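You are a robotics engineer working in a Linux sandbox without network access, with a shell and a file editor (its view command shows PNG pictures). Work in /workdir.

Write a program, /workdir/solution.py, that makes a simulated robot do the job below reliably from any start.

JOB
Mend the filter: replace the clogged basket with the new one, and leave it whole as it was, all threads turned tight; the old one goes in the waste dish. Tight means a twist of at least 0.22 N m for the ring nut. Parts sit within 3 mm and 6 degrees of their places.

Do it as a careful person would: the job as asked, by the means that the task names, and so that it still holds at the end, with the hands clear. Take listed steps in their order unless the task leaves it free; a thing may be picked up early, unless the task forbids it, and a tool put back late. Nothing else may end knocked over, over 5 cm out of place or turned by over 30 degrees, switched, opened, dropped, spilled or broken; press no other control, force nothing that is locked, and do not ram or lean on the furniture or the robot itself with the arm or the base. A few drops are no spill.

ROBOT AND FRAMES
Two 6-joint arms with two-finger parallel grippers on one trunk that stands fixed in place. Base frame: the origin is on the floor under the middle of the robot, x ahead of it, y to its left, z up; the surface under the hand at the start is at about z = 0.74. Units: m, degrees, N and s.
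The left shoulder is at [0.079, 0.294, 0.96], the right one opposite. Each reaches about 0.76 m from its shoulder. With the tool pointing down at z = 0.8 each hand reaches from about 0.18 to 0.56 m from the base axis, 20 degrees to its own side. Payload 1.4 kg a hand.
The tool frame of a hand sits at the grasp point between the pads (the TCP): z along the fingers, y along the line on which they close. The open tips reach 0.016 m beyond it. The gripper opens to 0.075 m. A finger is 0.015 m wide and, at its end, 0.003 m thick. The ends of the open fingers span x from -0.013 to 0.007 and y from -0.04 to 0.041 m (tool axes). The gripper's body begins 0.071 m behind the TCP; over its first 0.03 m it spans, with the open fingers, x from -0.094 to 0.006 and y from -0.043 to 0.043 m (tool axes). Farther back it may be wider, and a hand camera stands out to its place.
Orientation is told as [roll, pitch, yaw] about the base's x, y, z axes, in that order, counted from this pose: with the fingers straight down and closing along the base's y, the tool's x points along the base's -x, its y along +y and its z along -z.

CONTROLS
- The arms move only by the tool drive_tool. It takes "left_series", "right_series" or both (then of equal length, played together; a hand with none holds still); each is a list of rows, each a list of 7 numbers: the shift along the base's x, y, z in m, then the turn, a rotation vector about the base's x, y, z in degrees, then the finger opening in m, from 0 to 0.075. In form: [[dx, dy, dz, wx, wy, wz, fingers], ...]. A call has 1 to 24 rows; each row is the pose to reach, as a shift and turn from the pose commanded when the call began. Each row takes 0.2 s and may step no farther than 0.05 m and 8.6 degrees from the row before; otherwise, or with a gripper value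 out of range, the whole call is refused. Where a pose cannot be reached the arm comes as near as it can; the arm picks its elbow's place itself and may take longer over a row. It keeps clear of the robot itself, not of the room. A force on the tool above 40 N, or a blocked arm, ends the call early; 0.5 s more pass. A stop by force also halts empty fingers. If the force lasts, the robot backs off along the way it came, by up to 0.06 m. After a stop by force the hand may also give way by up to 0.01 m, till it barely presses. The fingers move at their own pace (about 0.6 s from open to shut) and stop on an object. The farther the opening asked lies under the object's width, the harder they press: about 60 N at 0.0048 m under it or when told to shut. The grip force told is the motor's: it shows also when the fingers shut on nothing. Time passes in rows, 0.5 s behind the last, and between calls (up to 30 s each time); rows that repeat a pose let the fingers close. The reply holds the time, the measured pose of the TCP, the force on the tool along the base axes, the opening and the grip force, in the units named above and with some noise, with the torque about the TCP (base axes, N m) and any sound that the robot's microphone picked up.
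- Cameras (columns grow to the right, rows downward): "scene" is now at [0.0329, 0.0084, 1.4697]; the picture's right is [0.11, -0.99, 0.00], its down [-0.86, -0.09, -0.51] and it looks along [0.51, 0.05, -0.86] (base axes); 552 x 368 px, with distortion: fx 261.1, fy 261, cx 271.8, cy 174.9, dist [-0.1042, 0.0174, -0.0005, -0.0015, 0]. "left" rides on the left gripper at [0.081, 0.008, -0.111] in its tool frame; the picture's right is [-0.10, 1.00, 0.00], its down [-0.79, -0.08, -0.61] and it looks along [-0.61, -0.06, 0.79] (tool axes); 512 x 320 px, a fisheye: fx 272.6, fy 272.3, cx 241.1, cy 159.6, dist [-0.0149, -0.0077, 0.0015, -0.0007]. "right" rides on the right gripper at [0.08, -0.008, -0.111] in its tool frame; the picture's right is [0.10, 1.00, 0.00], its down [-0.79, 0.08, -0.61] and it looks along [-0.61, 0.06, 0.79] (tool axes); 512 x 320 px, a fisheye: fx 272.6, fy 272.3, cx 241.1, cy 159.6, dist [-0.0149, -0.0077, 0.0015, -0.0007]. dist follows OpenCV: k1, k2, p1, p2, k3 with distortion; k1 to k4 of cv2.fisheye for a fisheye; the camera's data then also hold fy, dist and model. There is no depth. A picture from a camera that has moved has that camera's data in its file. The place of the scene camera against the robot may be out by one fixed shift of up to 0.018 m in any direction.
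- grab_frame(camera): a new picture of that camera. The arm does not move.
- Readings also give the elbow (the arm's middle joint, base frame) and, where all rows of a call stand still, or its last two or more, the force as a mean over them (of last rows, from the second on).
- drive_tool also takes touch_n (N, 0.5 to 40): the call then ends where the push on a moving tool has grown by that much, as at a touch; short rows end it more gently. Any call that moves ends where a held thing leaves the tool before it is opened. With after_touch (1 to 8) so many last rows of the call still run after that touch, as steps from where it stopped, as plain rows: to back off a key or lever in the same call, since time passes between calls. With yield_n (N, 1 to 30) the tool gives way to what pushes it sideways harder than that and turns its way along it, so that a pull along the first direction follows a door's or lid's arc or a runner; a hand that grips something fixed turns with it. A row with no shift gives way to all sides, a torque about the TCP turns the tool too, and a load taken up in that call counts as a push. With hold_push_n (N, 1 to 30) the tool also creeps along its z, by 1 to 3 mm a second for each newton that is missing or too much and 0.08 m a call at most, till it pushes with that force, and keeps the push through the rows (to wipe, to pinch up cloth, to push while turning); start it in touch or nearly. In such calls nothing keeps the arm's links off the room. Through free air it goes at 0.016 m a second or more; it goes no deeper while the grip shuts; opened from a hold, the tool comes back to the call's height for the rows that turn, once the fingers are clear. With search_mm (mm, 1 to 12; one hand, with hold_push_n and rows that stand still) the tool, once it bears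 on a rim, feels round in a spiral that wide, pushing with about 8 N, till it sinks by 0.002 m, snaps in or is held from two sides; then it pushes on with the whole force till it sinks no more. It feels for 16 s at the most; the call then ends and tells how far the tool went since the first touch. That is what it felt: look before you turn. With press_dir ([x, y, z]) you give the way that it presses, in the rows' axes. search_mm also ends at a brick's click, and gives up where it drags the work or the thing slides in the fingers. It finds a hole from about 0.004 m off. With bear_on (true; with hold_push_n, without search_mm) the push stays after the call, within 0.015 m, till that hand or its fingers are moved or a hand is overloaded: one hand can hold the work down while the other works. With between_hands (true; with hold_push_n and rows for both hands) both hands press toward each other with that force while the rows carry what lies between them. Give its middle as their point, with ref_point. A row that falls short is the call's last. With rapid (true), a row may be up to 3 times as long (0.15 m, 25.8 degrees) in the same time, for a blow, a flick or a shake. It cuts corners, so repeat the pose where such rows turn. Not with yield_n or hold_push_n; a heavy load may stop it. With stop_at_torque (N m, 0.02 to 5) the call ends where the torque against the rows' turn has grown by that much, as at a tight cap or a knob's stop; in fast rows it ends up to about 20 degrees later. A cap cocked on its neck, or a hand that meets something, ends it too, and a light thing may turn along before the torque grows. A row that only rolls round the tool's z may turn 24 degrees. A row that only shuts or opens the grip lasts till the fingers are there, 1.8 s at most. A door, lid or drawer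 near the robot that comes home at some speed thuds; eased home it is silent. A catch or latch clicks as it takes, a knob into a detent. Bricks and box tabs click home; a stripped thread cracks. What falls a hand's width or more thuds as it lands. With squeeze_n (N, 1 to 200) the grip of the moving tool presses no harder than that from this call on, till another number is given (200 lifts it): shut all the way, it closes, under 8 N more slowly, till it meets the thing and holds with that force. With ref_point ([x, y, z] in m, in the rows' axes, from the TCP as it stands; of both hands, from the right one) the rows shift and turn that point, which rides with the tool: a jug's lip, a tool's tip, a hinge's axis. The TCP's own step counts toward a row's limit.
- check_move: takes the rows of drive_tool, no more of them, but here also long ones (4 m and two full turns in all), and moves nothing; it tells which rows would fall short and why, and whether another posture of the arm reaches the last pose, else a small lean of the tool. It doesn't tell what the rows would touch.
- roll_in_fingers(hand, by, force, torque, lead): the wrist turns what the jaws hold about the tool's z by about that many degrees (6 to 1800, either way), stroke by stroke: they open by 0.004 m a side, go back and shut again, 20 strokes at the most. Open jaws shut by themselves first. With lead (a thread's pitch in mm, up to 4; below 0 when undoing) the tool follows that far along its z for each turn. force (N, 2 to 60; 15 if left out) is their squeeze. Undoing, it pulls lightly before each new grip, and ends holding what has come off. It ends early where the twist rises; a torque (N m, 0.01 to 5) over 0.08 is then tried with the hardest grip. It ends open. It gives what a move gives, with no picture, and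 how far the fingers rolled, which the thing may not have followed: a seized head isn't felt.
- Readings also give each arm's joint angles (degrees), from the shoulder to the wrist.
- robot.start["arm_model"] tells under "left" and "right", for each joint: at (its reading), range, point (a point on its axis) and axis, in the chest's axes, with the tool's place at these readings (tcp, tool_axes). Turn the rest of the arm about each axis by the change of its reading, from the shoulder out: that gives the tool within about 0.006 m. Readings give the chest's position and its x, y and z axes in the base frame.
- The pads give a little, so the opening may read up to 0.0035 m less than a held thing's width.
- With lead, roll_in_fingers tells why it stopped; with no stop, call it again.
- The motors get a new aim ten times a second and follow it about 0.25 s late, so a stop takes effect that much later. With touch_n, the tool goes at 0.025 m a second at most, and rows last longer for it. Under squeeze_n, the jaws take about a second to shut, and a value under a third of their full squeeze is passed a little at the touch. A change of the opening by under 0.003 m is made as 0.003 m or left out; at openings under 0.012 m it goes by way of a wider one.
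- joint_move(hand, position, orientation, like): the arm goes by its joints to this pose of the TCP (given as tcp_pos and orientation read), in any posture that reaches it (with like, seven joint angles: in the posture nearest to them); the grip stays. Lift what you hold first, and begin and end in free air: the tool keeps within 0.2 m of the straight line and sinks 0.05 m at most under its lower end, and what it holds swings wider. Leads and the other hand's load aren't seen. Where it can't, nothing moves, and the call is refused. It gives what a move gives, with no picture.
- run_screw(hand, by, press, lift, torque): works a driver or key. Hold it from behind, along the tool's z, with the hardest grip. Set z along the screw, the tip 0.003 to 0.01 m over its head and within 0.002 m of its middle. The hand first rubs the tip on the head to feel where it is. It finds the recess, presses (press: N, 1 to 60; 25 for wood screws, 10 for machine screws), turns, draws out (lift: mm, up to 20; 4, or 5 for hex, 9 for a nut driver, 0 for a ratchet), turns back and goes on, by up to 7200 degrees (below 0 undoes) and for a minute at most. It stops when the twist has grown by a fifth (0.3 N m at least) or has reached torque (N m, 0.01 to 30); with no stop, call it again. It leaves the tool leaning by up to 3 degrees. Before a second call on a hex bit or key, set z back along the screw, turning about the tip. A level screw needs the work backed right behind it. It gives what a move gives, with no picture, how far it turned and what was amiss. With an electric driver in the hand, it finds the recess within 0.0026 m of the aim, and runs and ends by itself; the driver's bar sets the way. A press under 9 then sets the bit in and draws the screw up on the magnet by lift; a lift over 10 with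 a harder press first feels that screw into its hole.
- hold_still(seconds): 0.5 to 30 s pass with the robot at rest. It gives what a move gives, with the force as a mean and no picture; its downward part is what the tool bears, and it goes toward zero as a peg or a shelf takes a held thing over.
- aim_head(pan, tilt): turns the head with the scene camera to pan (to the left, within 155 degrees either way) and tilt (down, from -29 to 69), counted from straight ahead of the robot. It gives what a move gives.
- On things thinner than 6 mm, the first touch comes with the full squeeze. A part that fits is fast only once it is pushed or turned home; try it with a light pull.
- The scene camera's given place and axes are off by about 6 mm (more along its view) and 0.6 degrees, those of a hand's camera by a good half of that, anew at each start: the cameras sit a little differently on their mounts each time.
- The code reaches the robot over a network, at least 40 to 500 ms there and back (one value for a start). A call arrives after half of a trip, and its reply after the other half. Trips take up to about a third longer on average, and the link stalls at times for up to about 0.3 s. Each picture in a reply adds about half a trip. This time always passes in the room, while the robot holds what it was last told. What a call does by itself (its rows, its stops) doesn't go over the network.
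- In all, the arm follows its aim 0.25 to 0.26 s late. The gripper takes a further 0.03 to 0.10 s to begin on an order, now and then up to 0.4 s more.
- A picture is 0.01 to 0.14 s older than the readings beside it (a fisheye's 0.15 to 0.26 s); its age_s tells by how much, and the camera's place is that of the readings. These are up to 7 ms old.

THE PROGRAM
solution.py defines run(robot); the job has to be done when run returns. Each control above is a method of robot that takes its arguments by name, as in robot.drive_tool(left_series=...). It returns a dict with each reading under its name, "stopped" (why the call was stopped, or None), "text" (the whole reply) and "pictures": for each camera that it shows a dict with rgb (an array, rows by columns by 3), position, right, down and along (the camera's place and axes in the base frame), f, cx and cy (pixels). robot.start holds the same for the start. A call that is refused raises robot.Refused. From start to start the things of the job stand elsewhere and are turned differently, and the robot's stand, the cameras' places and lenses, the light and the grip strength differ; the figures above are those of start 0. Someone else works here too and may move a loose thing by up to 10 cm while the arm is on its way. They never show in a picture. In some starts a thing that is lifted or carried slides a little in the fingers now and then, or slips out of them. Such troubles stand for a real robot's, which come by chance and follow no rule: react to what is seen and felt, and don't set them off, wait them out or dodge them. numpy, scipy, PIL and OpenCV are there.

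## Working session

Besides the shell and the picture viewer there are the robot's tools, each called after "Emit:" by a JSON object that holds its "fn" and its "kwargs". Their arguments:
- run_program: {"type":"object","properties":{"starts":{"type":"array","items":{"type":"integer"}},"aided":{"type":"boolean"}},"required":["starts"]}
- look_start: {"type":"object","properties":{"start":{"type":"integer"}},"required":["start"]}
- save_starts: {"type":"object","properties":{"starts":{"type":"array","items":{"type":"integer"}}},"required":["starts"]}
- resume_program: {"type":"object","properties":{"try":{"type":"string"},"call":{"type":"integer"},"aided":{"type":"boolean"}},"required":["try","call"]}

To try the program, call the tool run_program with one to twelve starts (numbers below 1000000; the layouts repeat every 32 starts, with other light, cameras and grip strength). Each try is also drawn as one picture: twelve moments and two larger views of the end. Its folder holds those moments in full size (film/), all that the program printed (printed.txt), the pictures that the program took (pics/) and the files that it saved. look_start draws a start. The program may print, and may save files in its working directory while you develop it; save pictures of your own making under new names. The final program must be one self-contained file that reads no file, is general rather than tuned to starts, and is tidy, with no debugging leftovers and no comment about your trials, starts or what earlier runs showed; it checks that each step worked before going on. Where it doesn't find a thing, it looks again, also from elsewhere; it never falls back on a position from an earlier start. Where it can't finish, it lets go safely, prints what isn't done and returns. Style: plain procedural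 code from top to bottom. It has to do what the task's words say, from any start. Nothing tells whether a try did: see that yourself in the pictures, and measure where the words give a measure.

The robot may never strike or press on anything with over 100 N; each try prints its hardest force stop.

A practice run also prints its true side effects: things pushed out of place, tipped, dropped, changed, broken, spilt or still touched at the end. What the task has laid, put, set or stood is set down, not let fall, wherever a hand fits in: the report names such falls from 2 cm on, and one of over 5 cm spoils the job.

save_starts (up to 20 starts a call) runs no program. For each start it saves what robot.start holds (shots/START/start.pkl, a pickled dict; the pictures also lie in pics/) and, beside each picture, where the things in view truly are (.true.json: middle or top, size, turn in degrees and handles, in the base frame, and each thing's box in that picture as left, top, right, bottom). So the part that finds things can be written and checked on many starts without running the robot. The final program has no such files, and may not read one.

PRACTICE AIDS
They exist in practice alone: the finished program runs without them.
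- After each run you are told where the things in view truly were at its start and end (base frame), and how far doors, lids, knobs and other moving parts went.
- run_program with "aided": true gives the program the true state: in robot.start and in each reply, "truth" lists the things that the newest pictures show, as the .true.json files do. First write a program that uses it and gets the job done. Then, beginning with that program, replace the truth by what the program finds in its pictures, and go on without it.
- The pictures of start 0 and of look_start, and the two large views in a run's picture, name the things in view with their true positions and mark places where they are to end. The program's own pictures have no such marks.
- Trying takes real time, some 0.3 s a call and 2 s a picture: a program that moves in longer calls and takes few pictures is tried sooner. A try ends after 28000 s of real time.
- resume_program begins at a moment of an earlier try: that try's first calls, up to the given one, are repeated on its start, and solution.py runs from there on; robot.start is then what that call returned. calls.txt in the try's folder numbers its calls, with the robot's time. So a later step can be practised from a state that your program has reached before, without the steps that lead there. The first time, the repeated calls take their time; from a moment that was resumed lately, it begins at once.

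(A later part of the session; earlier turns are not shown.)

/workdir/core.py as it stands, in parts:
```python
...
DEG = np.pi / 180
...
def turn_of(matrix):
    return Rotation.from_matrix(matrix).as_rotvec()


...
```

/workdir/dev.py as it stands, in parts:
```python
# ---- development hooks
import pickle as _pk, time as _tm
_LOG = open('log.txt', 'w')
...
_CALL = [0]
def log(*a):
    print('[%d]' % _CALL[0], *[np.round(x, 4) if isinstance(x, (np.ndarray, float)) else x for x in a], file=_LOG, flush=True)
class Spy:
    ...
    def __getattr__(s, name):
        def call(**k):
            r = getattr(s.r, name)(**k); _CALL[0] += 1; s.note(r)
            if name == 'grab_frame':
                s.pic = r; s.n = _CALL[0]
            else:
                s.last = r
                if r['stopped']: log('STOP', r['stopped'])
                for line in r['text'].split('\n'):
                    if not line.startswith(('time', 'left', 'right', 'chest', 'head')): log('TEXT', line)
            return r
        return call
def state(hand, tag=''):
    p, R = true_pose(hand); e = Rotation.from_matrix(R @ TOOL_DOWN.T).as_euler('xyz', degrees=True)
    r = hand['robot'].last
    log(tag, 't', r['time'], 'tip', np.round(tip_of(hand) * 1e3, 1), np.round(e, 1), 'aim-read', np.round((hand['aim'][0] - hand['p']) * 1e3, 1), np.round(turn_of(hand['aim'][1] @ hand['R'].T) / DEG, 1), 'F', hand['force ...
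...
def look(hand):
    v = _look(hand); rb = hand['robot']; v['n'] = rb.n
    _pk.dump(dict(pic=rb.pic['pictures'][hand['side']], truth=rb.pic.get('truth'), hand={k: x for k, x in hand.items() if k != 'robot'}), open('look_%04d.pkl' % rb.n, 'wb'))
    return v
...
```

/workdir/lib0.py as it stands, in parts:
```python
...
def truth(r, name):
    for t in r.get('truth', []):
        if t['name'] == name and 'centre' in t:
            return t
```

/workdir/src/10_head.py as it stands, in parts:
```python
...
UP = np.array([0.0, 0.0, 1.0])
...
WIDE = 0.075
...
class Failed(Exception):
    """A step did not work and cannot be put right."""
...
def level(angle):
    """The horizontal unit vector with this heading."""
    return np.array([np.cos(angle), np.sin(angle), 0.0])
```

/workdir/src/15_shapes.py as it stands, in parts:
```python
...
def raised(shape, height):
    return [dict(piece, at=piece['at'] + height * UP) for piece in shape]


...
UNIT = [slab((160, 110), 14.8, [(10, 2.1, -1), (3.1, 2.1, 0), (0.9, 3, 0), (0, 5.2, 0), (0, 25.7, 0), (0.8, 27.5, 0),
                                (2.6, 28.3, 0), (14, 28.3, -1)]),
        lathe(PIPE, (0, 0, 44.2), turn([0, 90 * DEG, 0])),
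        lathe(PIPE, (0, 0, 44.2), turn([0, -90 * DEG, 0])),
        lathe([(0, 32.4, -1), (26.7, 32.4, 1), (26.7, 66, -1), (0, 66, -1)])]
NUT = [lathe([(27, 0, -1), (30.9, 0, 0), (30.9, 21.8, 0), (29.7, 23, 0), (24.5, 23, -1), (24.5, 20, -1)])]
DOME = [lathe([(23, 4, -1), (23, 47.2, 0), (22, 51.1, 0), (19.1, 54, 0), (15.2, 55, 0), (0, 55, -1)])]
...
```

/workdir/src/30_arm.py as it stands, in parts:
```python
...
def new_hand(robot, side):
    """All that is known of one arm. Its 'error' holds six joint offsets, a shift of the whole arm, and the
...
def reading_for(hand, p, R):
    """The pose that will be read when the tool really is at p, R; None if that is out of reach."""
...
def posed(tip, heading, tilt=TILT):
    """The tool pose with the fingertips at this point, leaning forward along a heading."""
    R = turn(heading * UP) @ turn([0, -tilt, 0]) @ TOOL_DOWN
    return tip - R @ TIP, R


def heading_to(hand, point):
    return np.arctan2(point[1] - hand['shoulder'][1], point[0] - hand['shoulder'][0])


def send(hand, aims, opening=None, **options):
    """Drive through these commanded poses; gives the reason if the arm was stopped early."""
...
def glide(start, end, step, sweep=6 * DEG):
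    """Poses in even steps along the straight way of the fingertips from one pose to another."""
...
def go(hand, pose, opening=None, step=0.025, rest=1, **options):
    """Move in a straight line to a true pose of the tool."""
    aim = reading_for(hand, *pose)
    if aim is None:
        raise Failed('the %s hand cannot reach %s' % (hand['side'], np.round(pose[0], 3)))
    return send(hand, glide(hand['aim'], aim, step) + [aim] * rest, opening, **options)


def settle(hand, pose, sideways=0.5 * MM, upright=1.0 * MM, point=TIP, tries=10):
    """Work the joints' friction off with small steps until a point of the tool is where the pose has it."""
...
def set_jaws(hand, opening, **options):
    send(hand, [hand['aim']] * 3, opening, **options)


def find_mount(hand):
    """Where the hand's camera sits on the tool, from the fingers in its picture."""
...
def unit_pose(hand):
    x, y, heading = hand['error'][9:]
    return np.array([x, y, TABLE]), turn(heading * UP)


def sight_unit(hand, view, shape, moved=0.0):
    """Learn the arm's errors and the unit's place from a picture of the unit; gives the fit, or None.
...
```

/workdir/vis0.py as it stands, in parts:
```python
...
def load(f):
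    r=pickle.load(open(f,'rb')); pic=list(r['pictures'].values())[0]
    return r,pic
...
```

```bash
cd /workdir && cat src/30_arm.py exp4.py showfits.py mont.py
```

```text
# ---------------------------------------------------------------- arms

def arm_pose(hand, q):
    """The tool's pose at these joint angles, and how it moves with each joint."""
    model = hand['model']
    R, t, axes, points = np.eye(3), np.zeros(3), [], []
    for j, angle in zip(JOINTS, q):
        axis, point = np.array(model['axis'][j]) / length(model['axis'][j]), np.array(model['point'][j])
        axes.append(R @ axis)
        points.append(R @ point + t)
        spin = turn(axis * (angle - model['at'][j] * DEG))
        t = t + R @ (point - spin @ point)
        R = R @ spin
    p = R @ model['tcp'] + t
    motion = np.vstack([np.cross(axes, p - np.array(points)).T, np.array(axes).T])
    return p + hand['chest'], R @ turn(turn_of(np.array(model['tool_axes']).T)), motion


def arm_angles(hand, p, R, q):
    """Joint angles near q for a tool pose, or None where it is out of comfortable reach."""
    low, high = np.array([hand['model']['range'][j] for j in JOINTS]).T * DEG
    low[2] = 22 * DEG
    scale = np.array([1, 1, 1, 0.3, 0.3, 0.3])
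    for _ in range(40):
        at, axes, motion = arm_pose(hand, q)
        miss = np.r_[p - at, turn_of(R @ axes.T)] * scale
        if length(miss) < 1e-5:
            return q
        motion = motion * scale[:, None]
        step = np.linalg.solve(motion.T @ motion + 2e-5 * np.eye(6), motion.T @ miss)
        q = np.clip(q + step * min(1, 0.4 / np.abs(step).max()), low + 2 * DEG, high - 2 * DEG)
    return None


def take_readings(hand, reply):
    side = hand['side']
    hand['q'] = np.array(reply[side + '_joint angles'])[JOINTS] * DEG
    hand['p'] = np.array(reply[side + '_tcp_pos'], float)
    hand['R'] = Rotation.from_euler('xyz', reply[side + '_orientation'], degrees=True).as_matrix() @ TOOL_DOWN
    hand['width'] = reply[side + '_width']
    hand['force'] = np.array(reply[side + '_wrist_force'], float)
    hand['torque'] = np.array(reply[side + '_torque'], float)


def new_hand(robot, side):
    """All that is known of one arm. Its 'error' holds six joint offsets, a shift of the whole arm, and the
    filter unit's x, y and heading as this hand sees them; 'cov' is their covariance."""
    hand = dict(robot=robot, side=side, model=robot.start['arm_model'][side], opening=WIDE, error=np.zeros(12),
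                chest=np.array(robot.start['chest position'], float), held=None)
    take_readings(hand, robot.start)
    hand['shoulder'] = np.array(hand['model']['point'][0]) + hand['chest']
    hand['aim'] = (hand['p'], hand['R'])
    hand['q_seen'] = hand['q']
    spread = np.diag(np.r_[np.array([0.8, 0.8, 0.8, 3, 3, 3]) * DEG, np.full(3, 6 * MM), np.zeros(3)])
    spread[6:9, :6] = -arm_pose(hand, hand['q'])[2][:3] @ spread[:6, :6]
    hand['cov'] = spread @ spread.T
    return hand


def true_pose(hand):
    """Where the tool really is, by its readings and the errors learnt from pictures."""
    p0, R0, _ = arm_pose(hand, hand['q'])
    p1, R1, _ = arm_pose(hand, hand['q'] + hand['error'][:6])
    return hand['p'] + p1 - p0 + hand['error'][6:9], R1 @ R0.T @ hand['R']


def tip_of(hand):
    p, R = true_pose(hand)
    return p + R @ TIP


def reading_for(hand, p, R):
    """The pose that will be read when the tool really is at p, R; None if that is out of reach."""
    offsets = hand['error'][:6]
    q = arm_angles(hand, p - hand['error'][6:9], R, hand['q'] + offsets)
    if q is None:
        return None
    at, axes, _ = arm_pose(hand, q - offsets)
    return None if arm_angles(hand, at, axes, q) is None else (at, axes)


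def posed(tip, heading, tilt=TILT):
    """The tool pose with the fingertips at this point, leaning forward along a heading."""
    R = turn(heading * UP) @ turn([0, -tilt, 0]) @ TOOL_DOWN
    return tip - R @ TIP, R


def heading_to(hand, point):
    return np.arctan2(point[1] - hand['shoulder'][1], point[0] - hand['shoulder'][0])


def send(hand, aims, opening=None, **options):
    """Drive through these commanded poses; gives the reason if the arm was stopped early."""
    if opening is not None:
        hand['opening'] = float(np.clip(opening, 0, WIDE))
    for first in range(0, len(aims), 24):
        part = aims[first:first + 24]
        p0, R0 = hand['aim']
        rows = [np.r_[p - p0, turn_of(R @ R0.T) / DEG, hand['opening']].tolist() for p, R in part]
        reply = hand['robot'].drive_tool(**{hand['side'] + '_series': rows}, **options)
        take_readings(hand, reply)
        hand['aim'] = part[-1]
        if reply['stopped']:
            hand['aim'] = (hand['p'], hand['R'])
            return reply['stopped']
    return None


def glide(start, end, step, sweep=6 * DEG):
    """Poses in even steps along the straight way of the fingertips from one pose to another."""
    (p0, R0), (p1, R1) = start, end
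    a, b, spin = p0 + R0 @ TIP, p1 + R1 @ TIP, turn_of(R1 @ R0.T)
    count = int(max(length(b - a) / step, length(spin) / sweep)) + 1
    axes = [turn(spin * (i + 1) / count) @ R0 for i in range(count)]
    return [(a + (b - a) * (i + 1) / count - R @ TIP, R) for i, R in enumerate(axes)]


def go(hand, pose, opening=None, step=0.025, rest=1, **options):
    """Move in a straight line to a true pose of the tool."""
    aim = reading_for(hand, *pose)
    if aim is None:
        raise Failed('the %s hand cannot reach %s' % (hand['side'], np.round(pose[0], 3)))
    return send(hand, glide(hand['aim'], aim, step) + [aim] * rest, opening, **options)


def settle(hand, pose, sideways=0.5 * MM, upright=1.0 * MM, point=TIP, tries=10):
    """Work the joints' friction off with small steps until a point of the tool is where the pose has it."""
    for _ in range(tries):
        p, R = true_pose(hand)
        miss = pose[0] + pose[1] @ point - p - R @ point
        spin = turn_of(pose[1] @ R.T)
        if length(miss[:2]) < sideways and abs(miss[2]) < upright:
            break
        aim_p, aim_R = hand['aim']
        new_R = turn(0.3 * spin) @ aim_R
        send(hand, [(aim_p + aim_R @ point + 0.7 * miss - new_R @ point, new_R)])


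def set_jaws(hand, opening, **options):
    send(hand, [hand['aim']] * 3, opening, **options)


def find_mount(hand):
    """Where the hand's camera sits on the tool, from the fingers in its picture."""
    view = view_of(hand['robot'].grab_frame(camera=hand['side'])['pictures'][hand['side']])
    fit = fit_edges(view, finger_edges, hand['p'], hand['R'], doubt(3.5, 3.5, 3.5, 0.2, 0.2), 5)
    if fit is None or fit['match'] < 0.7:
        return False
    hand['mount'] = ((view['p'] - fit['p']) @ fit['R'], fit['R'].T @ view['R'])
    return True


def place_view(hand, view):
    p, R = true_pose(hand)
    return dict(view, p=p + R @ hand['mount'][0], R=R @ hand['mount'][1])


def look(hand):
    """A new picture from the hand's camera, at its true pose and with the gripper blocked out."""
    view = place_view(hand, view_of(hand['robot'].grab_frame(camera=hand['side'])['pictures'][hand['side']]))
    return block_gripper(view, *true_pose(hand), hand['width'])


def unit_pose(hand):
    x, y, heading = hand['error'][9:]
    return np.array([x, y, TABLE]), turn(heading * UP)


def sight_unit(hand, view, shape, moved=0.0):
    """Learn the arm's errors and the unit's place from a picture of the unit; gives the fit, or None.
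    moved (mm) is how far the unit may have gone since it was last seen."""
    way = min(length(hand['q'] - hand['q_seen']) / (40 * DEG), 1.5) + 0.1
    drift = np.r_[np.array([0.05, 0.08, 0.08, 0.2, 0.2, 0.2]) * DEG, np.full(3, 0.6 * MM)] * np.sqrt(way)
    cov = hand['cov'] + np.diag(np.r_[drift, moved * MM, moved * MM, moved * 0.6 * DEG] ** 2 + 1e-14)
    root = np.linalg.cholesky(cov)
    p, R = unit_pose(hand)
    motion = arm_pose(hand, hand['q'] + hand['error'][:6])[2]
    effect = np.zeros((6, 12))
    effect[:3, :6] = -motion[:3] - np.cross(motion[3:].T, p - true_pose(hand)[0]).T
    effect[3:, :6] = -motion[3:]
    effect[:3, 6:9] = -np.eye(3)
    effect[[0, 1, 5], [9, 10, 11]] = 1
    fit = fit_shape(view, shape, p, R, effect @ root, 4)
    if fit is None or fit['match'] < 0.5 or fit['count'] < 50:
        return None
    hand['error'] = hand['error'] + root @ fit['z']
    fit = refine(place_view(hand, view), lambda at, axes: outline(place_view(hand, view), shape, at, axes),
                 *unit_pose(hand), effect @ root, np.zeros(12)) or fit
    hand['error'] = hand['error'] + root @ fit['z']
    hand['cov'] = root @ fit['left'] @ root.T
    hand['q_seen'] = hand['q']
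    return fit


def nut_stroke(hand, centre, a0, a1, z0, z1, **kw):
    n = int(abs(a1 - a0) / (6 * DEG)) + 1
    aims = [reading_for(hand, *posed(centre + UP * (z0 + (z1 - z0) * (i + 1) / n), a0 + (a1 - a0) * (i + 1) / n)) for i in range(n)]
    return send(hand, aims, **kw)
def run(robot):
    robot = Spy(robot)
    L, Rr = new_hand(robot, 'left'), new_hand(robot, 'right')
    log(find_mount(L), L['mount'][0], find_mount(Rr), Rr['mount'][0])
    t = robot.truth['suction filter unit']
    WHOLE = UNIT + raised(NUT, 0.065) + raised(DOME, 0.081)
    for h in (L, Rr):
        h['error'][9:] = t['centre'][0], t['centre'][1], t['yaw'] * DEG
    U = unit_pose(L)[0]
    a = heading_to(Rr, U)
    go(Rr, posed(U - 0.2 * level(a) + 0.19 * UP, a, 15 * DEG))
    sight_unit(Rr, look(Rr), WHOLE)
    a = heading_to(L, U)
    for back, z, da, tilt in ((0.12, 0.2, 0, 10), (0.09, 0.13, 30, 30), (0.09, 0.13, -30, 30), (0.07, 0.12, 0, 30)):
        go(L, posed(U - back * level(a + da * DEG) + z * UP, a + da * DEG, tilt * DEG))
        sight_unit(L, look(L), WHOLE)
        log('err', L['error'][:6] / DEG, L['error'][6:9] * 1e3)
    go(L, posed(U - 0.02 * level(a) + 0.12 * UP, a))
    go(L, posed(U + 0.10 * UP, a - 40 * DEG))
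    sight_unit(L, look(L), WHOLE)
    z = 0.068
    for k in range(3):
        pose = posed(U + z * UP, a - 40 * DEG)
        go(L, pose); settle(L, pose); state(L, 'at nut')
        sight_unit(L, look(L), WHOLE, 2.0)
        U = unit_pose(L)[0]; log('unit', L['error'][9:11], L['error'][11] / DEG)
        pose = posed(U + z * UP, a - 40 * DEG)
        settle(L, pose); state(L, 'at nut')
        set_jaws(L, 0, squeeze_n=20); state(L, 'grip')
        for j in range(8):
            nut_stroke(L, U, a + (10 * j - 40) * DEG, a + (10 * j - 30) * DEG, z, z); state(L, 'turn')
        look(L); look(Rr)
        set_jaws(L, WIDE); state(L, 'open')
        nut_stroke(L, U, a + 40 * DEG, a - 40 * DEG, z, z)
import sys,pickle,glob
from core import *
from mont import mont
def fits(run):
    f=open(run+'/fits.pkl','rb'); out=[]
    while True:
        try: out.append(pickle.load(f))
        except EOFError: return out
def getview(run,n):
    d=pickle.load(open(run+'/look_%04d.pkl'%n,'rb')); return view_of(d['pic']),d
def overlay(v,shape,p,R,s=3,half=90,im=None,centre=None,dots=True):
    P,T,O=outline(v,shape,p,R); uv,n=image_edges(v,P,T,O); seen=pixel_index(v,uv)[2]
    im=cv2.resize(v['rgb'][...,::-1],None,fx=s,fy=s,interpolation=cv2.INTER_CUBIC)
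    if len(uv) and dots:
      off,cl=nearest_edges(v,uv,n,2)
      for u,o,c,k in zip((uv+.5)*s-.5,off,cl,seen):
        if k: cv2.circle(im,(int(u[0]*16),int(u[1]*16)),14,(0,255,255) if abs(o)<.7 and c>.1 else (0,0,255) if c>.1 else (255,0,255),-1,cv2.LINE_AA,4)
    if half:
        c=(uv[seen].min(0)+uv[seen].max(0))/2 if seen.any() else v['c']
        c=np.clip(c,half,np.array(v['rgb'].shape[1::-1])-half); a=((c-half)*s).astype(int)
        im=im[a[1]:a[1]+int(2*half*s),a[0]:a[0]+int(2*half*s)]
    return im[::-1,::-1].copy() if v['fisheye'] else im
def draw(run,F,s=2.5,half=90):
    n,vp,vR,bl,shape,p,R,spread,f=F
    v,d=getview(run,n); v['p']=vp; v['R']=vR; v['blocked']=np.unpackbits(bl)[:v['blocked'].size].reshape(v['blocked'].shape)
    if f: p,R=f['p'],f['R']
    im=overlay(v,shape,p,R,s,half)
    cv2.putText(im,'%d %s %s'%(n,d['hand']['side'][0] if d['hand'] else 's','%.2f'%f['match'] if f else 'None'),(3,14),0,0.5,(0,255,255),1)
    return im
if __name__=='__main__':
    run=sys.argv[1]; lo,hi=int(sys.argv[2]),int(sys.argv[3]); s=float(sys.argv[4]) if len(sys.argv)>4 else 2; half=int(sys.argv[5]) if len(sys.argv)>5 else 90
    ims=[draw(run,F,s,half) for F in fits(run) if F[0] and lo<=F[0]<=hi]
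    mont(ims,'tmp/a.png',max(1,int(1650/ims[0].shape[1])),1,rot=False)
import sys,cv2,numpy as np
def mont(files,out,cols=2,scale=1.5,rot=True,crop=None,label=True):
    ims=[]
    for f in files:
        im=cv2.imread(f) if isinstance(f,str) else f
        if crop: im=im[crop[1]:crop[3],crop[0]:crop[2]]
        if rot and (not isinstance(f,str) or 'scene' not in f): im=im[::-1,::-1]
        im=cv2.resize(im,None,fx=scale,fy=scale,interpolation=cv2.INTER_CUBIC)
        if label and isinstance(f,str): cv2.putText(im,f.split('/')[-1][:-4],(3,14),0,0.5,(0,255,255),1)
        ims.append(im)
    H=max(i.shape[0] for i in ims);W=max(i.shape[1] for i in ims)
    ims=[cv2.copyMakeBorder(i,0,H-i.shape[0],0,W-i.shape[1],0) for i in ims]
    while len(ims)%cols: ims.append(np.zeros_like(ims[0]))
    cv2.imwrite(out,np.vstack([np.hstack(ims[i:i+cols]) for i in range(0,len(ims),cols)]))
if __name__=='__main__':
    mont(sys.argv[4:],sys.argv[1],int(sys.argv[2]),float(sys.argv[3]))
def plot(series,W=1100,H=230,cols=None):
    "series: list of (y array, colour, dotted)"
    im=np.full((H,W,3),255,np.uint8)
    lo=min(np.nanmin(s[0]) for s in series); hi=max(np.nanmax(s[0]) for s in series)+1e-9
    n=max(len(s[0]) for s in series)
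    st=10**np.floor(np.log10((hi-lo)/2)); st*=2 if (hi-lo)/st>10 else 1
    for v in np.arange(np.ceil(lo/st)*st,hi,st):
        y=int(H-10-(v-lo)/(hi-lo)*(H-20)); cv2.line(im,(40,y),(W,y),(225,225,225),1); cv2.putText(im,'%.3g'%round(v,6),(0,y+4),0,0.4,(0,0,0),1)
    for y,c,dot in series:
        P=np.c_[45+np.arange(len(y))*(W-50)/max(n-1,1),H-10-(np.array(y)-lo)/(hi-lo)*(H-20)].astype(np.int32)
        if dot:
            for p in P: cv2.circle(im,tuple(int(v) for v in p),1,c,-1)
        else: cv2.polylines(im,[P],False,c,1,cv2.LINE_AA)
    return im
COL=[(0,0,220),(0,160,0),(220,0,0),(0,170,220),(200,0,200),(0,0,0),(160,160,0)]
```

```bash
cd /workdir && ls runs && cat runs/006_start4/log.txt | cut -c1-260 | head -80; cat runs/006_start4/calls.txt | cut -c1-220 | head -50
```

```text
003_start0
004_start0
004_start2
004_start4
005_start2
006_start4
[2] True [ 0.0871  0.0068 -0.1175] True [ 0.0822 -0.0095 -0.116 ]
[4]   fit 6 match 0.77 n 193 |z| 1.9 d [-4.3 24.7 16. ] [ 3.5 -0.5  1.8]
[6]   fit 6 match 0.79 n 248 |z| 2.6 d [-18.3   8.6 -12.1] [ 3.   4.7 -4.5]
[6] err [-0.2131 -0.308  -0.3401 -4.7971 -0.2488  4.5587] [-22.623    4.6715  -2.9568]
[8]   fit 6 match 0.83 n 278 |z| 0.9 d [-0.3 -1.  -0.2] [-0.1 -0.1  0.2]
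[8] err [-0.3328 -0.4668 -0.2458 -4.7218 -0.4057  4.2199] [-21.7046   4.9464  -3.0968]
[10]   fit 6 match 0.81 n 289 |z| 1.9 d [ 1.9  2.9 -0.2] [ 0.1 -0.4  0.1]
[10] err [ 0.2101 -1.2697  0.1571 -4.0182 -0.3347  4.6637] [-16.9281   5.43    -5.2227]
[12]   fit 6 match 0.83 n 311 |z| 1.6 d [-0.8 -2.   0. ] [-0.2  0.  -0.3]
[12] err [ 0.1015 -1.4948  0.2238 -3.8248 -0.0473  4.8215] [-16.0491   4.6833  -6.0458]
[15]   fit 6 match 0.80 n 384 |z| 2.5 d [1.6 1.1 2.9] [-0.1 -0.2  0.3]
[20] at nut t 26.1 tip [513.3 131.6 807.1] [  0.  -29.2 -62.1] aim-read [  4.2 -11.9 -18.1] [-2.8 -1.3  6.4] F [ 0.6 -0.3  0.7] T [-0.03  0.01  0.01] w 0.0749 0.1
[21]   fit 6 match 0.80 n 425 |z| 1.5 d [-0.8 -2.2 -0.3] [ 0.1 -0.  -0.2]
[21] unit [0.512  0.1297] -143.1607
[27] at nut t 33.0 tip [512.  129.6 808.6] [ -0.1 -30.  -60.6] aim-read [  5.5 -12.3 -14.4] [-2.6 -1.9  6.2] F [ 0.8 -0.7 -0.3] T [-0.01  0.06 -0.01] w 0.0749 0.0
[28] grip t 36.0 tip [512.3 129.2 808.4] [  0.1 -29.9 -60.4] aim-read [  5.3 -11.9 -14.2] [-2.9 -1.8  6. ] F [-3.4  0.9  0.2] T [-0.07 -0.08  0.04] w 0.0612 15.7
[29] turn t 37.4 tip [508.5 137.9 809.8] [ -0.2 -27.2 -57.2] aim-read [ 2.6 -7.5 -3.2] [-1.5 -2.   7. ] F [ 2.  -0.9 -4.8] T [0.01 0.05 0.06] w 0.0608 15.9
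[30] turn t 39.2 tip [507.9 137.6 809.3] [ -0.1 -26.6 -47.2] aim-read [ 3.1 -7.4 -2.9] [-1.6 -2.7  7. ] F [ 0.8 -0.9 -3.4] T [ 0.06 -0.13 -0.04] w 0.0608 15.2
[31] turn t 40.6 tip [507.6 137.8 809.3] [ -0.2 -26.6 -37.2] aim-read [ 3.3 -7.7 -2.9] [-1.1 -3.1  6.9] F [ 2.8 -2.2 -1.2] T [ 0.15 -0.12 -0.07] w 0.0608 15.8
[32] turn t 42.0 tip [507.6 137.4 809.4] [ -0.2 -26.7 -27.2] aim-read [ 3.4 -7.6 -2.8] [-0.5 -3.3  6.9] F [-0.4 -0.7 -4.3] T [ 0.14 -0.1  -0.11] w 0.0608 15.4
[33] turn t 43.3 tip [507.5 137.1 809.5] [ -0.3 -26.6 -17.1] aim-read [ 3.6 -7.5 -2.7] [ 0.2 -3.6  6.7] F [ 0.3 -0.3 -5.6] T [ 0.08  0.08 -0.06] w 0.0608 15.8
[34] turn t 44.5 tip [506.9 135.6 810.1] [ -0.4 -26.8  -7.2] aim-read [ 4.2 -6.2 -3.1] [ 0.9 -3.5  6.9] F [ 4.5 -3.2 -8.5] T [ 0.05  0.14 -0.08] w 0.0608 16.0
[35] turn t 45.8 tip [506.6 135.1 810.6] [ -0.8 -26.8   2.8] aim-read [ 4.6 -6.  -3.3] [ 1.8 -3.4  7. ] F [ 6.2 -3.  -7.9] T [ 0.11  0.15 -0.09] w 0.0608 15.3
[36] turn t 47.1 tip [507.4 136.1 810.1] [ -0.7 -26.4  13.1] aim-read [ 3.9 -7.1 -2.8] [ 2.4 -3.6  6.6] F [-1.5 -0.2 -4.5] T [ 0.28  0.13 -0.13] w 0.0608 15.9
[39] open t 49.8 tip [501.8 140.1 810. ] [  0.7 -25.3  13. ] aim-read [  9.3 -10.7  -3.4] [ 1.4 -5.   6.1] F [ 1.1 -0.7 -0.4] T [-0.03 -0.02 -0.04] w 0.0749 0.0
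[49] at nut t 63.2 tip [512.  129.3 808.3] [ -0.  -29.9 -61. ] aim-read [  6.7 -11.1 -14.7] [-2.8 -1.7  6.3] F [ 0.7 -0.6 -0.3] T [0.02 0.02 0.01] w 0.0749 0.1
[50]   fit 6 match 0.81 n 430 |z| 4.2 d [-3.3  6.   0.5] [0.  0.  2.6]
[50] unit [0.5091 0.1355] -140.5646
[53] at nut t 67.0 tip [509.5 135.4 807.8] [ -0.2 -30.  -60.4] aim-read [  6.9 -11.1 -13.3] [-2.7 -2.   6.2] F [ 1.3 -0.3 -0.6] T [-0.02  0.01  0.02] w 0.0749 0.0
[54] grip t 69.4 tip [509.1 136.1 809.9] [  0.  -30.  -60.5] aim-read [  7.3 -11.7 -15.4] [-2.8 -1.8  6.2] F [-3.   0.   0.2] T [ 0.03 -0.24  0.02] w 0.0612 16.0
[55] turn t 71.2 tip [508.1 140.1 810.2] [  0.7 -28.2 -57.5] aim-read [ 0.2 -4.1 -3.1] [-1.2 -0.8  6.9] F [ 3.1 -2.3 -4. ] T [-0.11  0.09 -0.03] w 0.0608 15.8
[56] turn t 72.4 tip [507.8 140.  810.1] [  0.6 -27.6 -48. ] aim-read [ 0.3 -4.1 -3.3] [-1.4 -1.6  7.5] F [ 2.3 -0.9 -3.5] T [ 0.18 -0.25 -0.02] w 0.0608 16.3
[57] turn t 73.7 tip [507.7 140.3 810.6] [  0.6 -27.6 -37.9] aim-read [ 0.4 -4.5 -3.7] [-1.1 -1.9  7.4] F [ 5.2 -3.9 -3.7] T [ 0.3  -0.22 -0.03] w 0.0608 16.2
[58] turn t 74.9 tip [507.6 139.8 810.6] [  0.3 -27.6 -28.2] aim-read [ 0.4 -4.3 -3.6] [-0.5 -2.3  7.7] F [ 2.8 -3.2 -3. ] T [ 0.31 -0.18 -0.06] w 0.0608 16.0
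[59] turn t 76.2 tip [507.7 139.4 810.5] [  0.  -27.6 -18.3] aim-read [ 0.4 -4.2 -3.4] [ 0.1 -2.6  7.9] F [ 2.9 -2.9 -3.1] T [ 0.37 -0.18 -0.06] w 0.0608 15.9
[60] turn t 78.0 tip [507.1 139.3 811.8] [ -0.5 -27.5  -7.2] aim-read [ 1.1 -4.2 -4.5] [ 1.  -2.8  6.9] F [ 5.5 -2.7 -5.2] T [ 0.25  0.11 -0.01] w 0.0608 15.7
[61] turn t 79.3 tip [506.5 139.2 811.6] [ -0.9 -27.3   3.2] aim-read [ 1.9 -4.3 -4.2] [ 1.8 -2.9  6.7] F [ 0.   0.2 -6. ] T [ 0.23  0.02 -0.07] w 0.0608 16.0
[62] turn t 80.5 tip [506.5 139.2 811.9] [ -1.2 -26.9  12.9] aim-read [ 2.  -4.5 -4.3] [ 2.6 -3.   7. ] F [-1.6 -0.4 -6.3] T [ 0.29  0.07 -0.11] w 0.0608 15.9
[65] open t 83.4 tip [503.5 144.3 815.7] [ -0.3 -26.4  13.4] aim-read [ 5.  -9.2 -8.5] [ 2.  -3.6  6.2] F [ 0.3 -0.1 -1.5] T [-0.02 -0.02  0.02] w 0.0749 0.3
[77] at nut t 98.8 tip [508.8 135.3 808.7] [ -0.3 -29.9 -60.5] aim-read [  6.5 -11.9 -14.4] [-2.7 -2.2  6.2] F [ 0.2 -0.2 -0.1] T [-0.01 -0.01  0.  ] w 0.0749 0.0
[78]   fit 6 match 0.79 n 441 |z| 2.1 d [-1.2  2.1 -0.2] [0.1 0.1 1.3]
[78] unit [0.5088 0.137 ] -139.2881
[88] at nut t 109.9 tip [509.7 137.1 808.4] [  0.4 -30.4 -60.5] aim-read [  5.1 -10.5 -19.3] [-2.3 -1.2  6. ] F [-0.3 -1.   0.6] T [0.   0.04 0.05] w 0.0749 0.1
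[89] grip t 112.4 tip [509.7 138.  806.8] [  0.2 -30.1 -60.3] aim-read [  5.1 -11.3 -17.8] [-2.5 -1.5  5.9] F [-2.3  0.4  0.4] T [-0.04  0.25 -0.06] w 0.0608 15.7
[90] turn t 114.5 tip [504.3 143.6 807.7] [  0.3 -26.8 -57.4] aim-read [ 3.6 -5.9 -1.3] [-2.1 -1.9  7. ] F [ 3.7 -2.7 -7.9] T [-0.03  0.01 -0.06] w 0.0608 16.5
[91] turn t 115.8 tip [504.3 143.7 807.9] [ -0.  -26.7 -48. ] aim-read [ 3.4 -6.2 -1.5] [-1.5 -2.6  7.8] F [ 6.7 -2.6 -6.1] T [ 0.15 -0.02 -0.08] w 0.0608 15.9
[92] turn t 117.2 tip [503.8 143.  807.5] [ -0.1 -26.7 -37.5] aim-read [ 3.9 -5.7 -1.1] [-1.1 -3.   7.2] F [ 0.6 -1.2 -4. ] T [ 0.04 -0.02 -0.08] w 0.0608 15.6
[93] turn t 118.5 tip [504.  143.6 808. ] [ -0.2 -26.6 -27.1] aim-read [ 3.8 -6.4 -1.6] [-0.5 -3.4  6.8] F [ 4.2 -2.3 -6.1] T [ 0.14 -0.01 -0.08] w 0.0608 15.7
[94] turn t 119.7 tip [503.9 143.2 808.3] [ -0.3 -26.7 -17.3] aim-read [ 3.9 -6.2 -1.6] [ 0.2 -3.6  7. ] F [ 6.9 -3.2 -8.3] T [ 0.2   0.06 -0.08] w 0.0608 15.7
[95] turn t 121.5 tip [503.8 142.9 808.1] [ -0.5 -26.8  -6.8] aim-read [ 4.1 -6.1 -1.1] [ 1.  -3.5  6.5] F [-0.2 -0.3 -8.1] T [ 0.14 -0.02 -0.09] w 0.0608 15.7
[96] turn t 122.8 tip [503.7 143.3 808.2] [ -0.7 -26.6   3.1] aim-read [ 4.4 -6.8 -1. ] [ 1.7 -3.6  6.6] F [ 1.6 -0.9 -7.2] T [ 0.22  0.02 -0.07] w 0.0608 16.4
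[97] turn t 124.2 tip [503.7 142.8 808.4] [ -0.8 -26.3  13.4] aim-read [ 4.5 -6.4 -1.1] [ 2.5 -3.6  6.4] F [-1.1 -0.1 -6.8] T [ 0.24  0.03 -0.09] w 0.0608 15.8
[100] open t 126.9 tip [499.6 145.6 810.7] [  0.3 -25.8  13.2] aim-read [ 8.5 -8.9 -3.9] [ 1.7 -4.4  6. ] F [ 1.2 -0.1 -1.1] T [-0.02 -0.01 -0.02] w 0.0749 0.1
1 0.2 s grab_frame
2 0.8 s grab_frame
3 3.9 s drive_tool
4 4.2 s grab_frame
5 6.4 s drive_tool
6 6.7 s grab_frame
7 8.9 s drive_tool
8 9.2 s grab_frame
9 12.5 s drive_tool
10 12.8 s grab_frame
11 15.4 s drive_tool
12 15.7 s grab_frame
13 17.4 s drive_tool
14 19.9 s drive_tool
15 20.2 s grab_frame
16 21.9 s drive_tool
17 23.0 s drive_tool
18 24.0 s drive_tool
19 25.1 s drive_tool
20 26.1 s drive_tool
21 26.5 s grab_frame
22 27.8 s drive_tool
23 28.8 s drive_tool
24 29.9 s drive_tool
25 30.9 s drive_tool
26 31.9 s drive_tool
27 33.0 s drive_tool
28 36.0 s drive_tool
29 37.4 s drive_tool
30 39.2 s drive_tool
31 40.6 s drive_tool
32 42.0 s drive_tool
33 43.3 s drive_tool
34 44.5 s drive_tool
35 45.8 s drive_tool
36 47.1 s drive_tool
37 47.4 s grab_frame
38 48.0 s grab_frame
39 49.8 s drive_tool
40 53.5 s drive_tool
41 54.7 s drive_tool
42 55.8 s drive_tool
43 56.8 s drive_tool
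44 58.0 s drive_tool
45 59.0 s drive_tool
46 60.0 s drive_tool
47 61.1 s drive_tool
48 62.2 s drive_tool
49 63.2 s drive_tool
50 63.6 s grab_frame
```

```bash
cd /workdir && cat > t7.py <<'E'
from core import *
import pickle,glob
np.set_printoptions(precision=1,suppress=True,linewidth=200)
for f in sorted(glob.glob('runs/006_start4/look_*.pkl'))[:8]:
    d=pickle.load(open(f,'rb')); h=d['hand']
    print(f[-8:-4],h['side'],(h['aim'][0]-h['p'])*1e3,turn_of(h['aim'][1]@h['R'].T)/DEG,h['q']/DEG, h['p']*1e3)
print(h['model']['range'])
E
python3 t7.py; ls runs/006_start4 | head -40; head -c 1500 runs/006_start4/printed.txt
```

```text
0004 right [2.8 1.3 1.1] [ 0.4 -0.2  0.6] [43.8 29.6 74.5 61.4 90.4  0.7] [363.5  -9.2 944.7]
0006 left [ 1.  -2.2  0.8] [-0.2 -0.3 -0.8] [20.1 20.2 85.5 64.7 90.1  0.4] [398.3 176.4 955.2]
0008 left [  1.  -11.7 -22.2] [ 1.4 -2.7  5. ] [ 27.7  20.2  98.7  42.3 104.1  24.5] [419.4 136.8 901.9]
0010 left [  7.2 -11.7 -17.6] [-2.3 -1.9  5.9] [  8.9  22.9  95.7  47.8  71.4 -48.6] [446.9 217.6 896.2]
0012 left [  7.2 -12.9 -16.1] [-0.8 -3.7  6. ] [ 17.9  20.6 102.7  35.9  86.7 -12. ] [436.7 177.8 883. ]
0015 left [  6.2 -11.5 -17.2] [-2.9 -1.5  5.8] [ 15.5  41.8  73.6  51.9  70.3 -52.1] [506.4 152.1 863.3]
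0021 left [  4.2 -11.9 -18.1] [-2.8 -1.3  6.4] [ 15.8  44.7  80.3  38.5  69.4 -46.8] [514.2 141.6 816.3]
0037 left [ 3.9 -7.1 -2.8] [ 2.4 -3.6  6.6] [ 22.2  42.9  82.5  37.3 104.5  27.8] [502.3 143.1 819.8]
[[-148.0, 173.0], [-88.0, 118.0], [0.0, 0.0], [2.0, 175.0], [-88.0, 88.0], [2.0, 178.0], [-118.0, 118.0]]
calls.txt
film
film.png
fits.pkl
log.txt
look_0004.pkl
look_0006.pkl
look_0008.pkl
look_0010.pkl
look_0012.pkl
look_0015.pkl
look_0021.pkl
look_0037.pkl
look_0038.pkl
look_0050.pkl
look_0063.pkl
look_0064.pkl
look_0078.pkl
look_0098.pkl
look_0099.pkl
pics
printed.txt
solution.py
```

```bash
cd /workdir && python3 - <<'E'
import re
s=open('dev.py').read()
s=s.replace("""                for line in r['text'].split('\\n'):
                    if not line.startswith(('time', 'left', 'right', 'chest', 'head')): log('TEXT', line)
""","""                print('[%d]' % _CALL[0], name, {a: b for a, b in k.items() if 'series' not in a}, [len(b) for a, b in k.items() if 'series' in a], '\\n' + r['text'], file=_TXT, flush=True)
                for line in r['text'].split('\\n'):
                    if not re.match(r'(time|(left|right)_[a-z_ ]*|chest [a-z]*|head pan, tilt):', line): log('TEXT', line)
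""").replace("import pickle as _pk, time as _tm","import pickle as _pk, time as _tm, re\n_TXT = open('text.txt', 'w')")
open('dev.py','w').write(s)
E
cat > exp5.py <<'E'
def run(robot):
    robot = Spy(robot)
    L, Rr = new_hand(robot, 'left'), new_hand(robot, 'right')
    log(find_mount(L), L['mount'][0], find_mount(Rr), Rr['mount'][0])
    t = robot.truth['suction filter unit']
    WHOLE = UNIT + raised(NUT, 0.065) + raised(DOME, 0.081)
    for h in (L, Rr):
        h['error'][9:] = t['centre'][0], t['centre'][1], t['yaw'] * DEG
    U = unit_pose(L)[0]
    a = heading_to(Rr, U)
    go(Rr, posed(U - 0.2 * level(a) + 0.19 * UP, a, 15 * DEG))
    sight_unit(Rr, look(Rr), WHOLE)
    a = heading_to(L, U)
    for back, z, da, tilt in ((0.12, 0.2, 0, 10), (0.09, 0.13, 30, 30), (0.09, 0.13, -30, 30)):
        pose = posed(U - back * level(a + da * DEG) + z * UP, a + da * DEG, tilt * DEG)
        p0, R0 = L['aim']
        rows = [np.r_[p - p0, turn_of(R @ R0.T) / DEG, 0.075].tolist() for p, R in glide(L['aim'], reading_for(L, *pose), 0.025)]
        r = robot.check_move(left_series=rows); log({k: v for k, v in r.items() if k != 'truth'})
        go(L, pose); state(L)
        sight_unit(L, look(L), WHOLE)
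    log({k: v for k, v in robot.last.items() if k not in ('truth', 'pictures')})
E
./mk exp5.py
```

```text
(no output)
```

Emit:
{"fn": "run_program", "kwargs": {"starts": [4], "aided": true}}

```text
start 4: the program ran to its end; ended at 14 s after 13 calls; force stops 0; side effects: none; picture: runs/007_start4/film.png
truly, at the start (base frame, m): suction filter unit middle [0.513, 0.132, 0.783], turned -143.0 degrees; new basket middle [0.572, 0.335, 0.791], turned -35.0 degrees; coarse strainer middle [0.513, 0.132, 0.822], turned -143.0 degrees; splash cone middle [0.513, 0.132, 0.853], turned -143.0 degrees; filter dome middle [0.513, 0.132, 0.848], turned -143.0 degrees; ring nut middle [0.513, 0.132, 0.816], turned -143.0 degrees; waste dish top [0.513, -0.121, 0.746], turned -108.0 degrees; blue spares tray middle [0.561, 0.351, 0.745], turned -62.0 degrees; waste dish middle [0.513, -0.121, 0.753], turned -108.0 degrees
truly, at the end (base frame, m): suction filter unit middle [0.513, 0.132, 0.783], turned -143.0 degrees; new basket middle [0.572, 0.335, 0.791], turned -35.0 degrees; coarse strainer middle [0.513, 0.132, 0.822], turned -143.0 degrees; splash cone middle [0.513, 0.132, 0.853], turned -143.0 degrees; filter dome middle [0.513, 0.132, 0.848], turned -143.0 degrees; ring nut middle [0.513, 0.132, 0.816], turned -143.0 degrees; waste dish top [0.513, -0.121, 0.746], turned -108.0 degrees; blue spares tray middle [0.561, 0.351, 0.745], turned -62.0 degrees; waste dish middle [0.513, -0.121, 0.753], turned -108.0 degrees; suction filter leaflet middle [0.819, 0.087, 0.873], turned -86.0 degrees
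```

```bash
cd /workdir && cat runs/007_start4/log.txt | cut -c1-1200; grep -A25 '^\[9\]' runs/007_start4/text.txt | cut -c1-300
```

```text
[2] True [ 0.0871  0.0068 -0.1175] True [ 0.0822 -0.0095 -0.116 ]
[3] TEXT right joints allow a turn about the tool's z of: [120.0, -120.0]
[4]   fit 6 match 0.77 n 193 |z| 1.9 d [-4.3 24.7 16. ] [ 3.5 -0.5  1.8]
[5] TEXT every row is in reach
[5] {'stopped': None, 'text': 'every row is in reach', 'every row is in reach': '', 'pictures': {}}
[6] TEXT left joints allow a turn about the tool's z of: [120.0, -120.0]
[6]  t 6.8 tip [399.4 175.7 939.2] [  0.1  -9.5 -20.2] aim-read [ 1.  -1.9  0.8] [-0.3 -0.4 -0.2] F [-1.1  0.7 -0.9] T [0.   0.03 0.03] w 0.0749 0.0
[7]   fit 6 match 0.80 n 249 |z| 2.7 d [-18.8   9.3 -11.4] [ 3.1  4.9 -4.5]
[8] TEXT left hand would fall short: row 5 (row 5: the arm would meet the other arm; short by 0.017 m and 5.0 degrees; no clear posture reaches the last pose from here; it does with the tool turned by [-14.0, -1.0, -6.0] degrees about the base axes)
[8] {'stopped': None, 'text': 'left hand would fall short: row 5 (row 5: the arm would meet the other arm; short by 0.017 m and 5.0 degrees; no clear posture reaches the last pose from here; it does with the tool turned by [-14.0, -1.0, -6.0] degrees about the base axes)', 'left hand would fall short': 'row 5 (row 5: the arm would meet the other arm; short by 0.017 m and 5.0 degrees; no clear posture reaches the last pose from here; it does with the tool turned by [-14.0, -1.0, -6.0] degrees about the base axes)', 'pictures': {}}
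[9] TEXT left hand out of reach, approached as far as the arm can: row 5 (row 5: the arm would meet the other arm; short by 0.021 m and 7.0 degrees)
[9] TEXT left joints allow a turn about the tool's z of: [0.0, -90.0]
[9]  t 9.6 tip [421.8 128.9 892.3] [ -0.5 -27.5   4.2] aim-read [  2.1 -11.7 -22.6] [ 1.4 -2.9  5.4] F [-0.2  0.8  1.1] T [ 0.04  0.02 -0.02] w 0.0749 0.1
[10]   fit 6 match 0.84 n 278 |z| 1.3 d [ 0.2 -1.9 -0.5] [-0.3 -0.2  0.1]
[11] TEXT every row is in reach
[11] {'stopped': None, 'text': 'every row is in reach', 'every row is in reach': '', 'pictures': {}}
[12] TEXT left joints allow a turn about the tool's z of: [70.0, -170.0]
[12]  t 13.6 tip [447.2 213.1 886.3] [  0.5 -26.5 -56.2] aim-read [  7.5 -10.9 -18.1] [-2.5 -1.8  5.9] F [-2.  -0.2 -1.1] T [0.01 0.04 0.02] w 0.0749 0.1
[13]   fit 6 match 0.82 n 294 |z| 2.2 d [ 1.6  3.4 -0.4] [ 0.2 -0.5  0.2]
[13] {'stopped': None, 'text': "time: 13.6\nleft_tcp_pos: [0.4472, 0.2168, 0.897]\nleft_orientation: [-2.0, -22.7, -59.3]\nleft_wrist_force: [-2.0, -0.2, -1.1]\nleft_torque: [0.01, 0.04, 0.02]\nleft_width: 0.0749\nleft_finger_force: 0.1\nleft_joint angles: [9.0, 23.1, 0.0, 95.3, 48.2, 71.4, -48.5]\nleft_elbow: [0.182, 0.281, 1.2032]\nright_tcp_pos: [0.3624, -0.0102, 0.9447]\nright_orientation: [-0.2, -14.1, 43.2]\nright_wrist_force: [-0.8, -1.1, -0.3]\nright_torque: [-0.04, 0.04, 0.02]\nright_width: 0.0749\nright_finger_force: 0.1\nright_joint angles: [43.9, 29.6, 0.0, 74.4, 61.9, 90.4, 0.6]\nright_elbow: [0.1681, -0.196, 1.19]\nleft joints allow a turn about the tool's z of: [70.0, -170.0]\nchest position: [-0.0, 0.0002, 0.9601]\nchest axes: [[1.0, 0.0, 0.0], [0.0, 1.0, 0.0], [0.0, 0.0, 1.0]]\nhead pan, tilt: [6.8, 55.8]", 'time': 13.6, 'left_tcp_pos': [0.4472, 0.2168, 0.897], 'left_orientation': [-2.0, -22.7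, -59.3], 'left_wrist_force': [-2.0, -0.2, -1.1], 'left_torque': [0.01, 0.04, 0.02], 'left_width': 0.0749, 'left_finger_force': 0.1, 'left_joint angles': [9.0, 23.1, 0.0, 95.3, 48.2, 71.4, -48.5], 'left_elbow': [0.182, 0.281, 1.2032], 'right_tcp_pos': [0.3624, -0.0102, 0.9447]
[9] drive_tool {} [6] 
time: 9.6
left_tcp_pos: [0.4186, 0.1373, 0.9032]
left_orientation: [4.9, -22.4, -2.3]
left_wrist_force: [-0.2, 0.8, 1.1]
left_torque: [0.04, 0.02, -0.02]
left_width: 0.0749
left_finger_force: 0.1
left_joint angles: [27.6, 20.3, 0.0, 98.2, 43.1, 103.9, 24.1]
left_elbow: [0.1589, 0.2479, 1.2079]
left hand out of reach, approached as far as the arm can: row 5 (row 5: the arm would meet the other arm; short by 0.021 m and 7.0 degrees)
right_tcp_pos: [0.3623, -0.0102, 0.9446]
right_orientation: [-0.3, -14.1, 43.3]
right_wrist_force: [-1.8, -1.2, 0.5]
right_torque: [-0.02, 0.05, 0.0]
right_width: 0.0749
right_finger_force: 0.0
right_joint angles: [43.9, 29.6, 0.0, 74.4, 61.9, 90.4, 0.6]
right_elbow: [0.1679, -0.196, 1.1889]
left joints allow a turn about the tool's z of: [0.0, -90.0]
chest position: [-0.0, 0.0002, 0.9601]
chest axes: [[1.0, 0.0, 0.0], [0.0, 1.0, 0.0], [0.0, 0.0, 1.0]]
head pan, tilt: [6.8, 55.8]
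[11] check_move {} [10] 
every row is in reach
[12] drive_tool {} [11] 
```

```bash
cd /workdir && python3 - <<'E'
s=open('src/30_arm.py').read()
s=s.replace("""    hand['aim'] = (hand['p'], hand['R'])
    hand['q_seen'] = hand['q']
    spread""","""    lose_aim(hand)
    hand['q_seen'] = hand['q']
    spread""")
s=s.replace('''def new_hand(robot, side):''','''def lose_aim(hand):
    """Take the reading for the commanded pose, as after a call that ended early."""
    hand['aim'] = (hand['p'], hand['R'])
    hand['lag'] = (np.zeros(3), np.eye(3))


def new_hand(robot, side):''')
s=s.replace("""        if reply['stopped']:
            hand['aim'] = (hand['p'], hand['R'])
            return reply['stopped']
""","""        if reply['stopped'] or 'out of reach' in reply['text']:
            lose_aim(hand)
            return reply['stopped'] or 'out of reach'
""")
s=s.replace('''def go(hand, pose, opening=None, step=0.025, rest=1, **options):
    """Move in a straight line to a true pose of the tool."""
    aim = reading_for(hand, *pose)
    if aim is None:
        raise Failed('the %s hand cannot reach %s' % (hand['side'], np.round(pose[0], 3)))
''','''def aim_for(hand, pose):
    """The pose to command so that the tool comes to this true pose."""
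    reading = reading_for(hand, *pose)
    if reading is None:
        raise Failed('the %s hand cannot reach %s' % (hand['side'], np.round(pose[0], 3)))
    return reading[0] + hand['lag'][0], hand['lag'][1] @ reading[1]


def go(hand, pose, opening=None, step=0.025, rest=1, **options):
    """Move in a straight line to a true pose of the tool."""
    aim = aim_for(hand, pose)
''')
s=s.replace("""        send(hand, [(aim_p + aim_R @ point + 0.7 * miss - new_R @ point, new_R)])
""","""        send(hand, [(aim_p + aim_R @ point + 0.7 * miss - new_R @ point, new_R)])
    hand['lag'] = (hand['aim'][0] - hand['p'], hand['aim'][1] @ hand['R'].T)
""")
open('src/30_arm.py','w').write(s)
s=open('dev.py').read()
s=s.replace("(left|right)_[a-z_ ]*|","(left|right)_[a-z_ ]*|(left|right) joints allow[^:]*|")
open('dev.py','w').write(s)
E
cat > exp6.py <<'E'
def stroke(hand, centre, a0, a1, rise=0.0, **kw):
    n = int(abs(a1 - a0) / (5 * DEG)) + 1
    aims = [aim_for(hand, posed(centre + UP * rise * (i + 1) / n, a0 + (a1 - a0) * (i + 1) / n)) for i in range(n)]
    return send(hand, aims, **kw)
def tr(robot, *names):
    for n in names:
        t = robot.truth[n]; log('   truth', n, np.array(t['centre']) * 1e3, t['yaw'], t['tilt'])
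def run(robot):
    robot = Spy(robot)
    L, Rr = new_hand(robot, 'left'), new_hand(robot, 'right')
    log(find_mount(L), L['mount'][0], find_mount(Rr), Rr['mount'][0])
    t = robot.truth['suction filter unit']
    WHOLE = UNIT + raised(NUT, 0.065) + raised(DOME, 0.081)
    for h in (L, Rr):
        h['error'][9:] = t['centre'][0], t['centre'][1], t['yaw'] * DEG
    U = unit_pose(L)[0]
    go(Rr, posed(np.array([0.25, -0.35, 1.0]), 0, 0))
    a = heading_to(L, U)
    for back, z, da, tilt in ((0.12, 0.2, 0, 10), (0.09, 0.13, 30, 30), (0.09, 0.13, -30, 30)):
        go(L, posed(U - back * level(a + da * DEG) + z * UP, a + da * DEG, tilt * DEG))
        sight_unit(L, look(L), WHOLE); state(L)
    go(L, posed(U + 0.10 * UP, a - 40 * DEG))
    sight_unit(L, look(L), WHOLE)
    z = 0.068
    for k in range(9):
        pose = posed(U + z * UP, a - 40 * DEG)
        go(L, pose); state(L, 'at nut')
        sight_unit(L, look(L), UNIT, 1.0)
        tr(robot, 'suction filter unit', 'ring nut')
        U = unit_pose(L)[0]; log('unit', L['error'][9:11], L['error'][11] / DEG)
        z = robot.truth['ring nut']['centre'][2] - 0.816 + 0.068
        pose = posed(U + z * UP, a - 40 * DEG)
        settle(L, pose); state(L, 'settled')
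        set_jaws(L, 0, squeeze_n=20); state(L, 'grip')
        stroke(L, U + z * UP, a - 40 * DEG, a + 40 * DEG, 0.0008); state(L, 'turn')
        set_jaws(L, WIDE); state(L, 'open')
        stroke(L, U + z * UP, a + 40 * DEG, a - 40 * DEG)
    look(L); tr(robot, 'suction filter unit', 'ring nut')
E
./mk exp6.py
```

```text
(no output)
```

Emit:
{"fn": "run_program", "kwargs": {"starts": [4], "aided": true}}

```text
start 4: the program ran to its end; ended at 200 s after 111 calls; force stops 0; side effects: none; picture: runs/008_start4/film.png
truly, at the start (base frame, m): suction filter unit middle [0.513, 0.132, 0.783], turned -143.0 degrees; new basket middle [0.572, 0.335, 0.791], turned -35.0 degrees; coarse strainer middle [0.513, 0.132, 0.822], turned -143.0 degrees; splash cone middle [0.513, 0.132, 0.853], turned -143.0 degrees; filter dome middle [0.513, 0.132, 0.848], turned -143.0 degrees; ring nut middle [0.513, 0.132, 0.816], turned -143.0 degrees; waste dish top [0.513, -0.121, 0.746], turned -108.0 degrees; blue spares tray middle [0.561, 0.351, 0.745], turned -62.0 degrees; waste dish middle [0.513, -0.121, 0.753], turned -108.0 degrees
truly, at the end (base frame, m): suction filter unit middle [0.513, 0.132, 0.783], turned -143.0 degrees; new basket middle [0.572, 0.335, 0.791], turned -35.0 degrees; coarse strainer middle [0.513, 0.132, 0.822], turned -143.0 degrees; splash cone middle [0.513, 0.132, 0.853], turned -143.0 degrees; filter dome middle [0.513, 0.132, 0.848], turned -143.0 degrees; ring nut middle [0.513, 0.132, 0.82], turned -152.0 degrees; clogged basket middle [0.513, 0.132, 0.821], turned -143.0 degrees; waste dish top [0.513, -0.121, 0.746], turned -108.0 degrees; blue spares tray middle [0.561, 0.351, 0.745], turned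 -62.0 degrees; waste dish middle [0.513, -0.121, 0.753], turned -108.0 degrees; suction filter leaflet middle [0.819, 0.087, 0.873], turned -86.0 degrees
```

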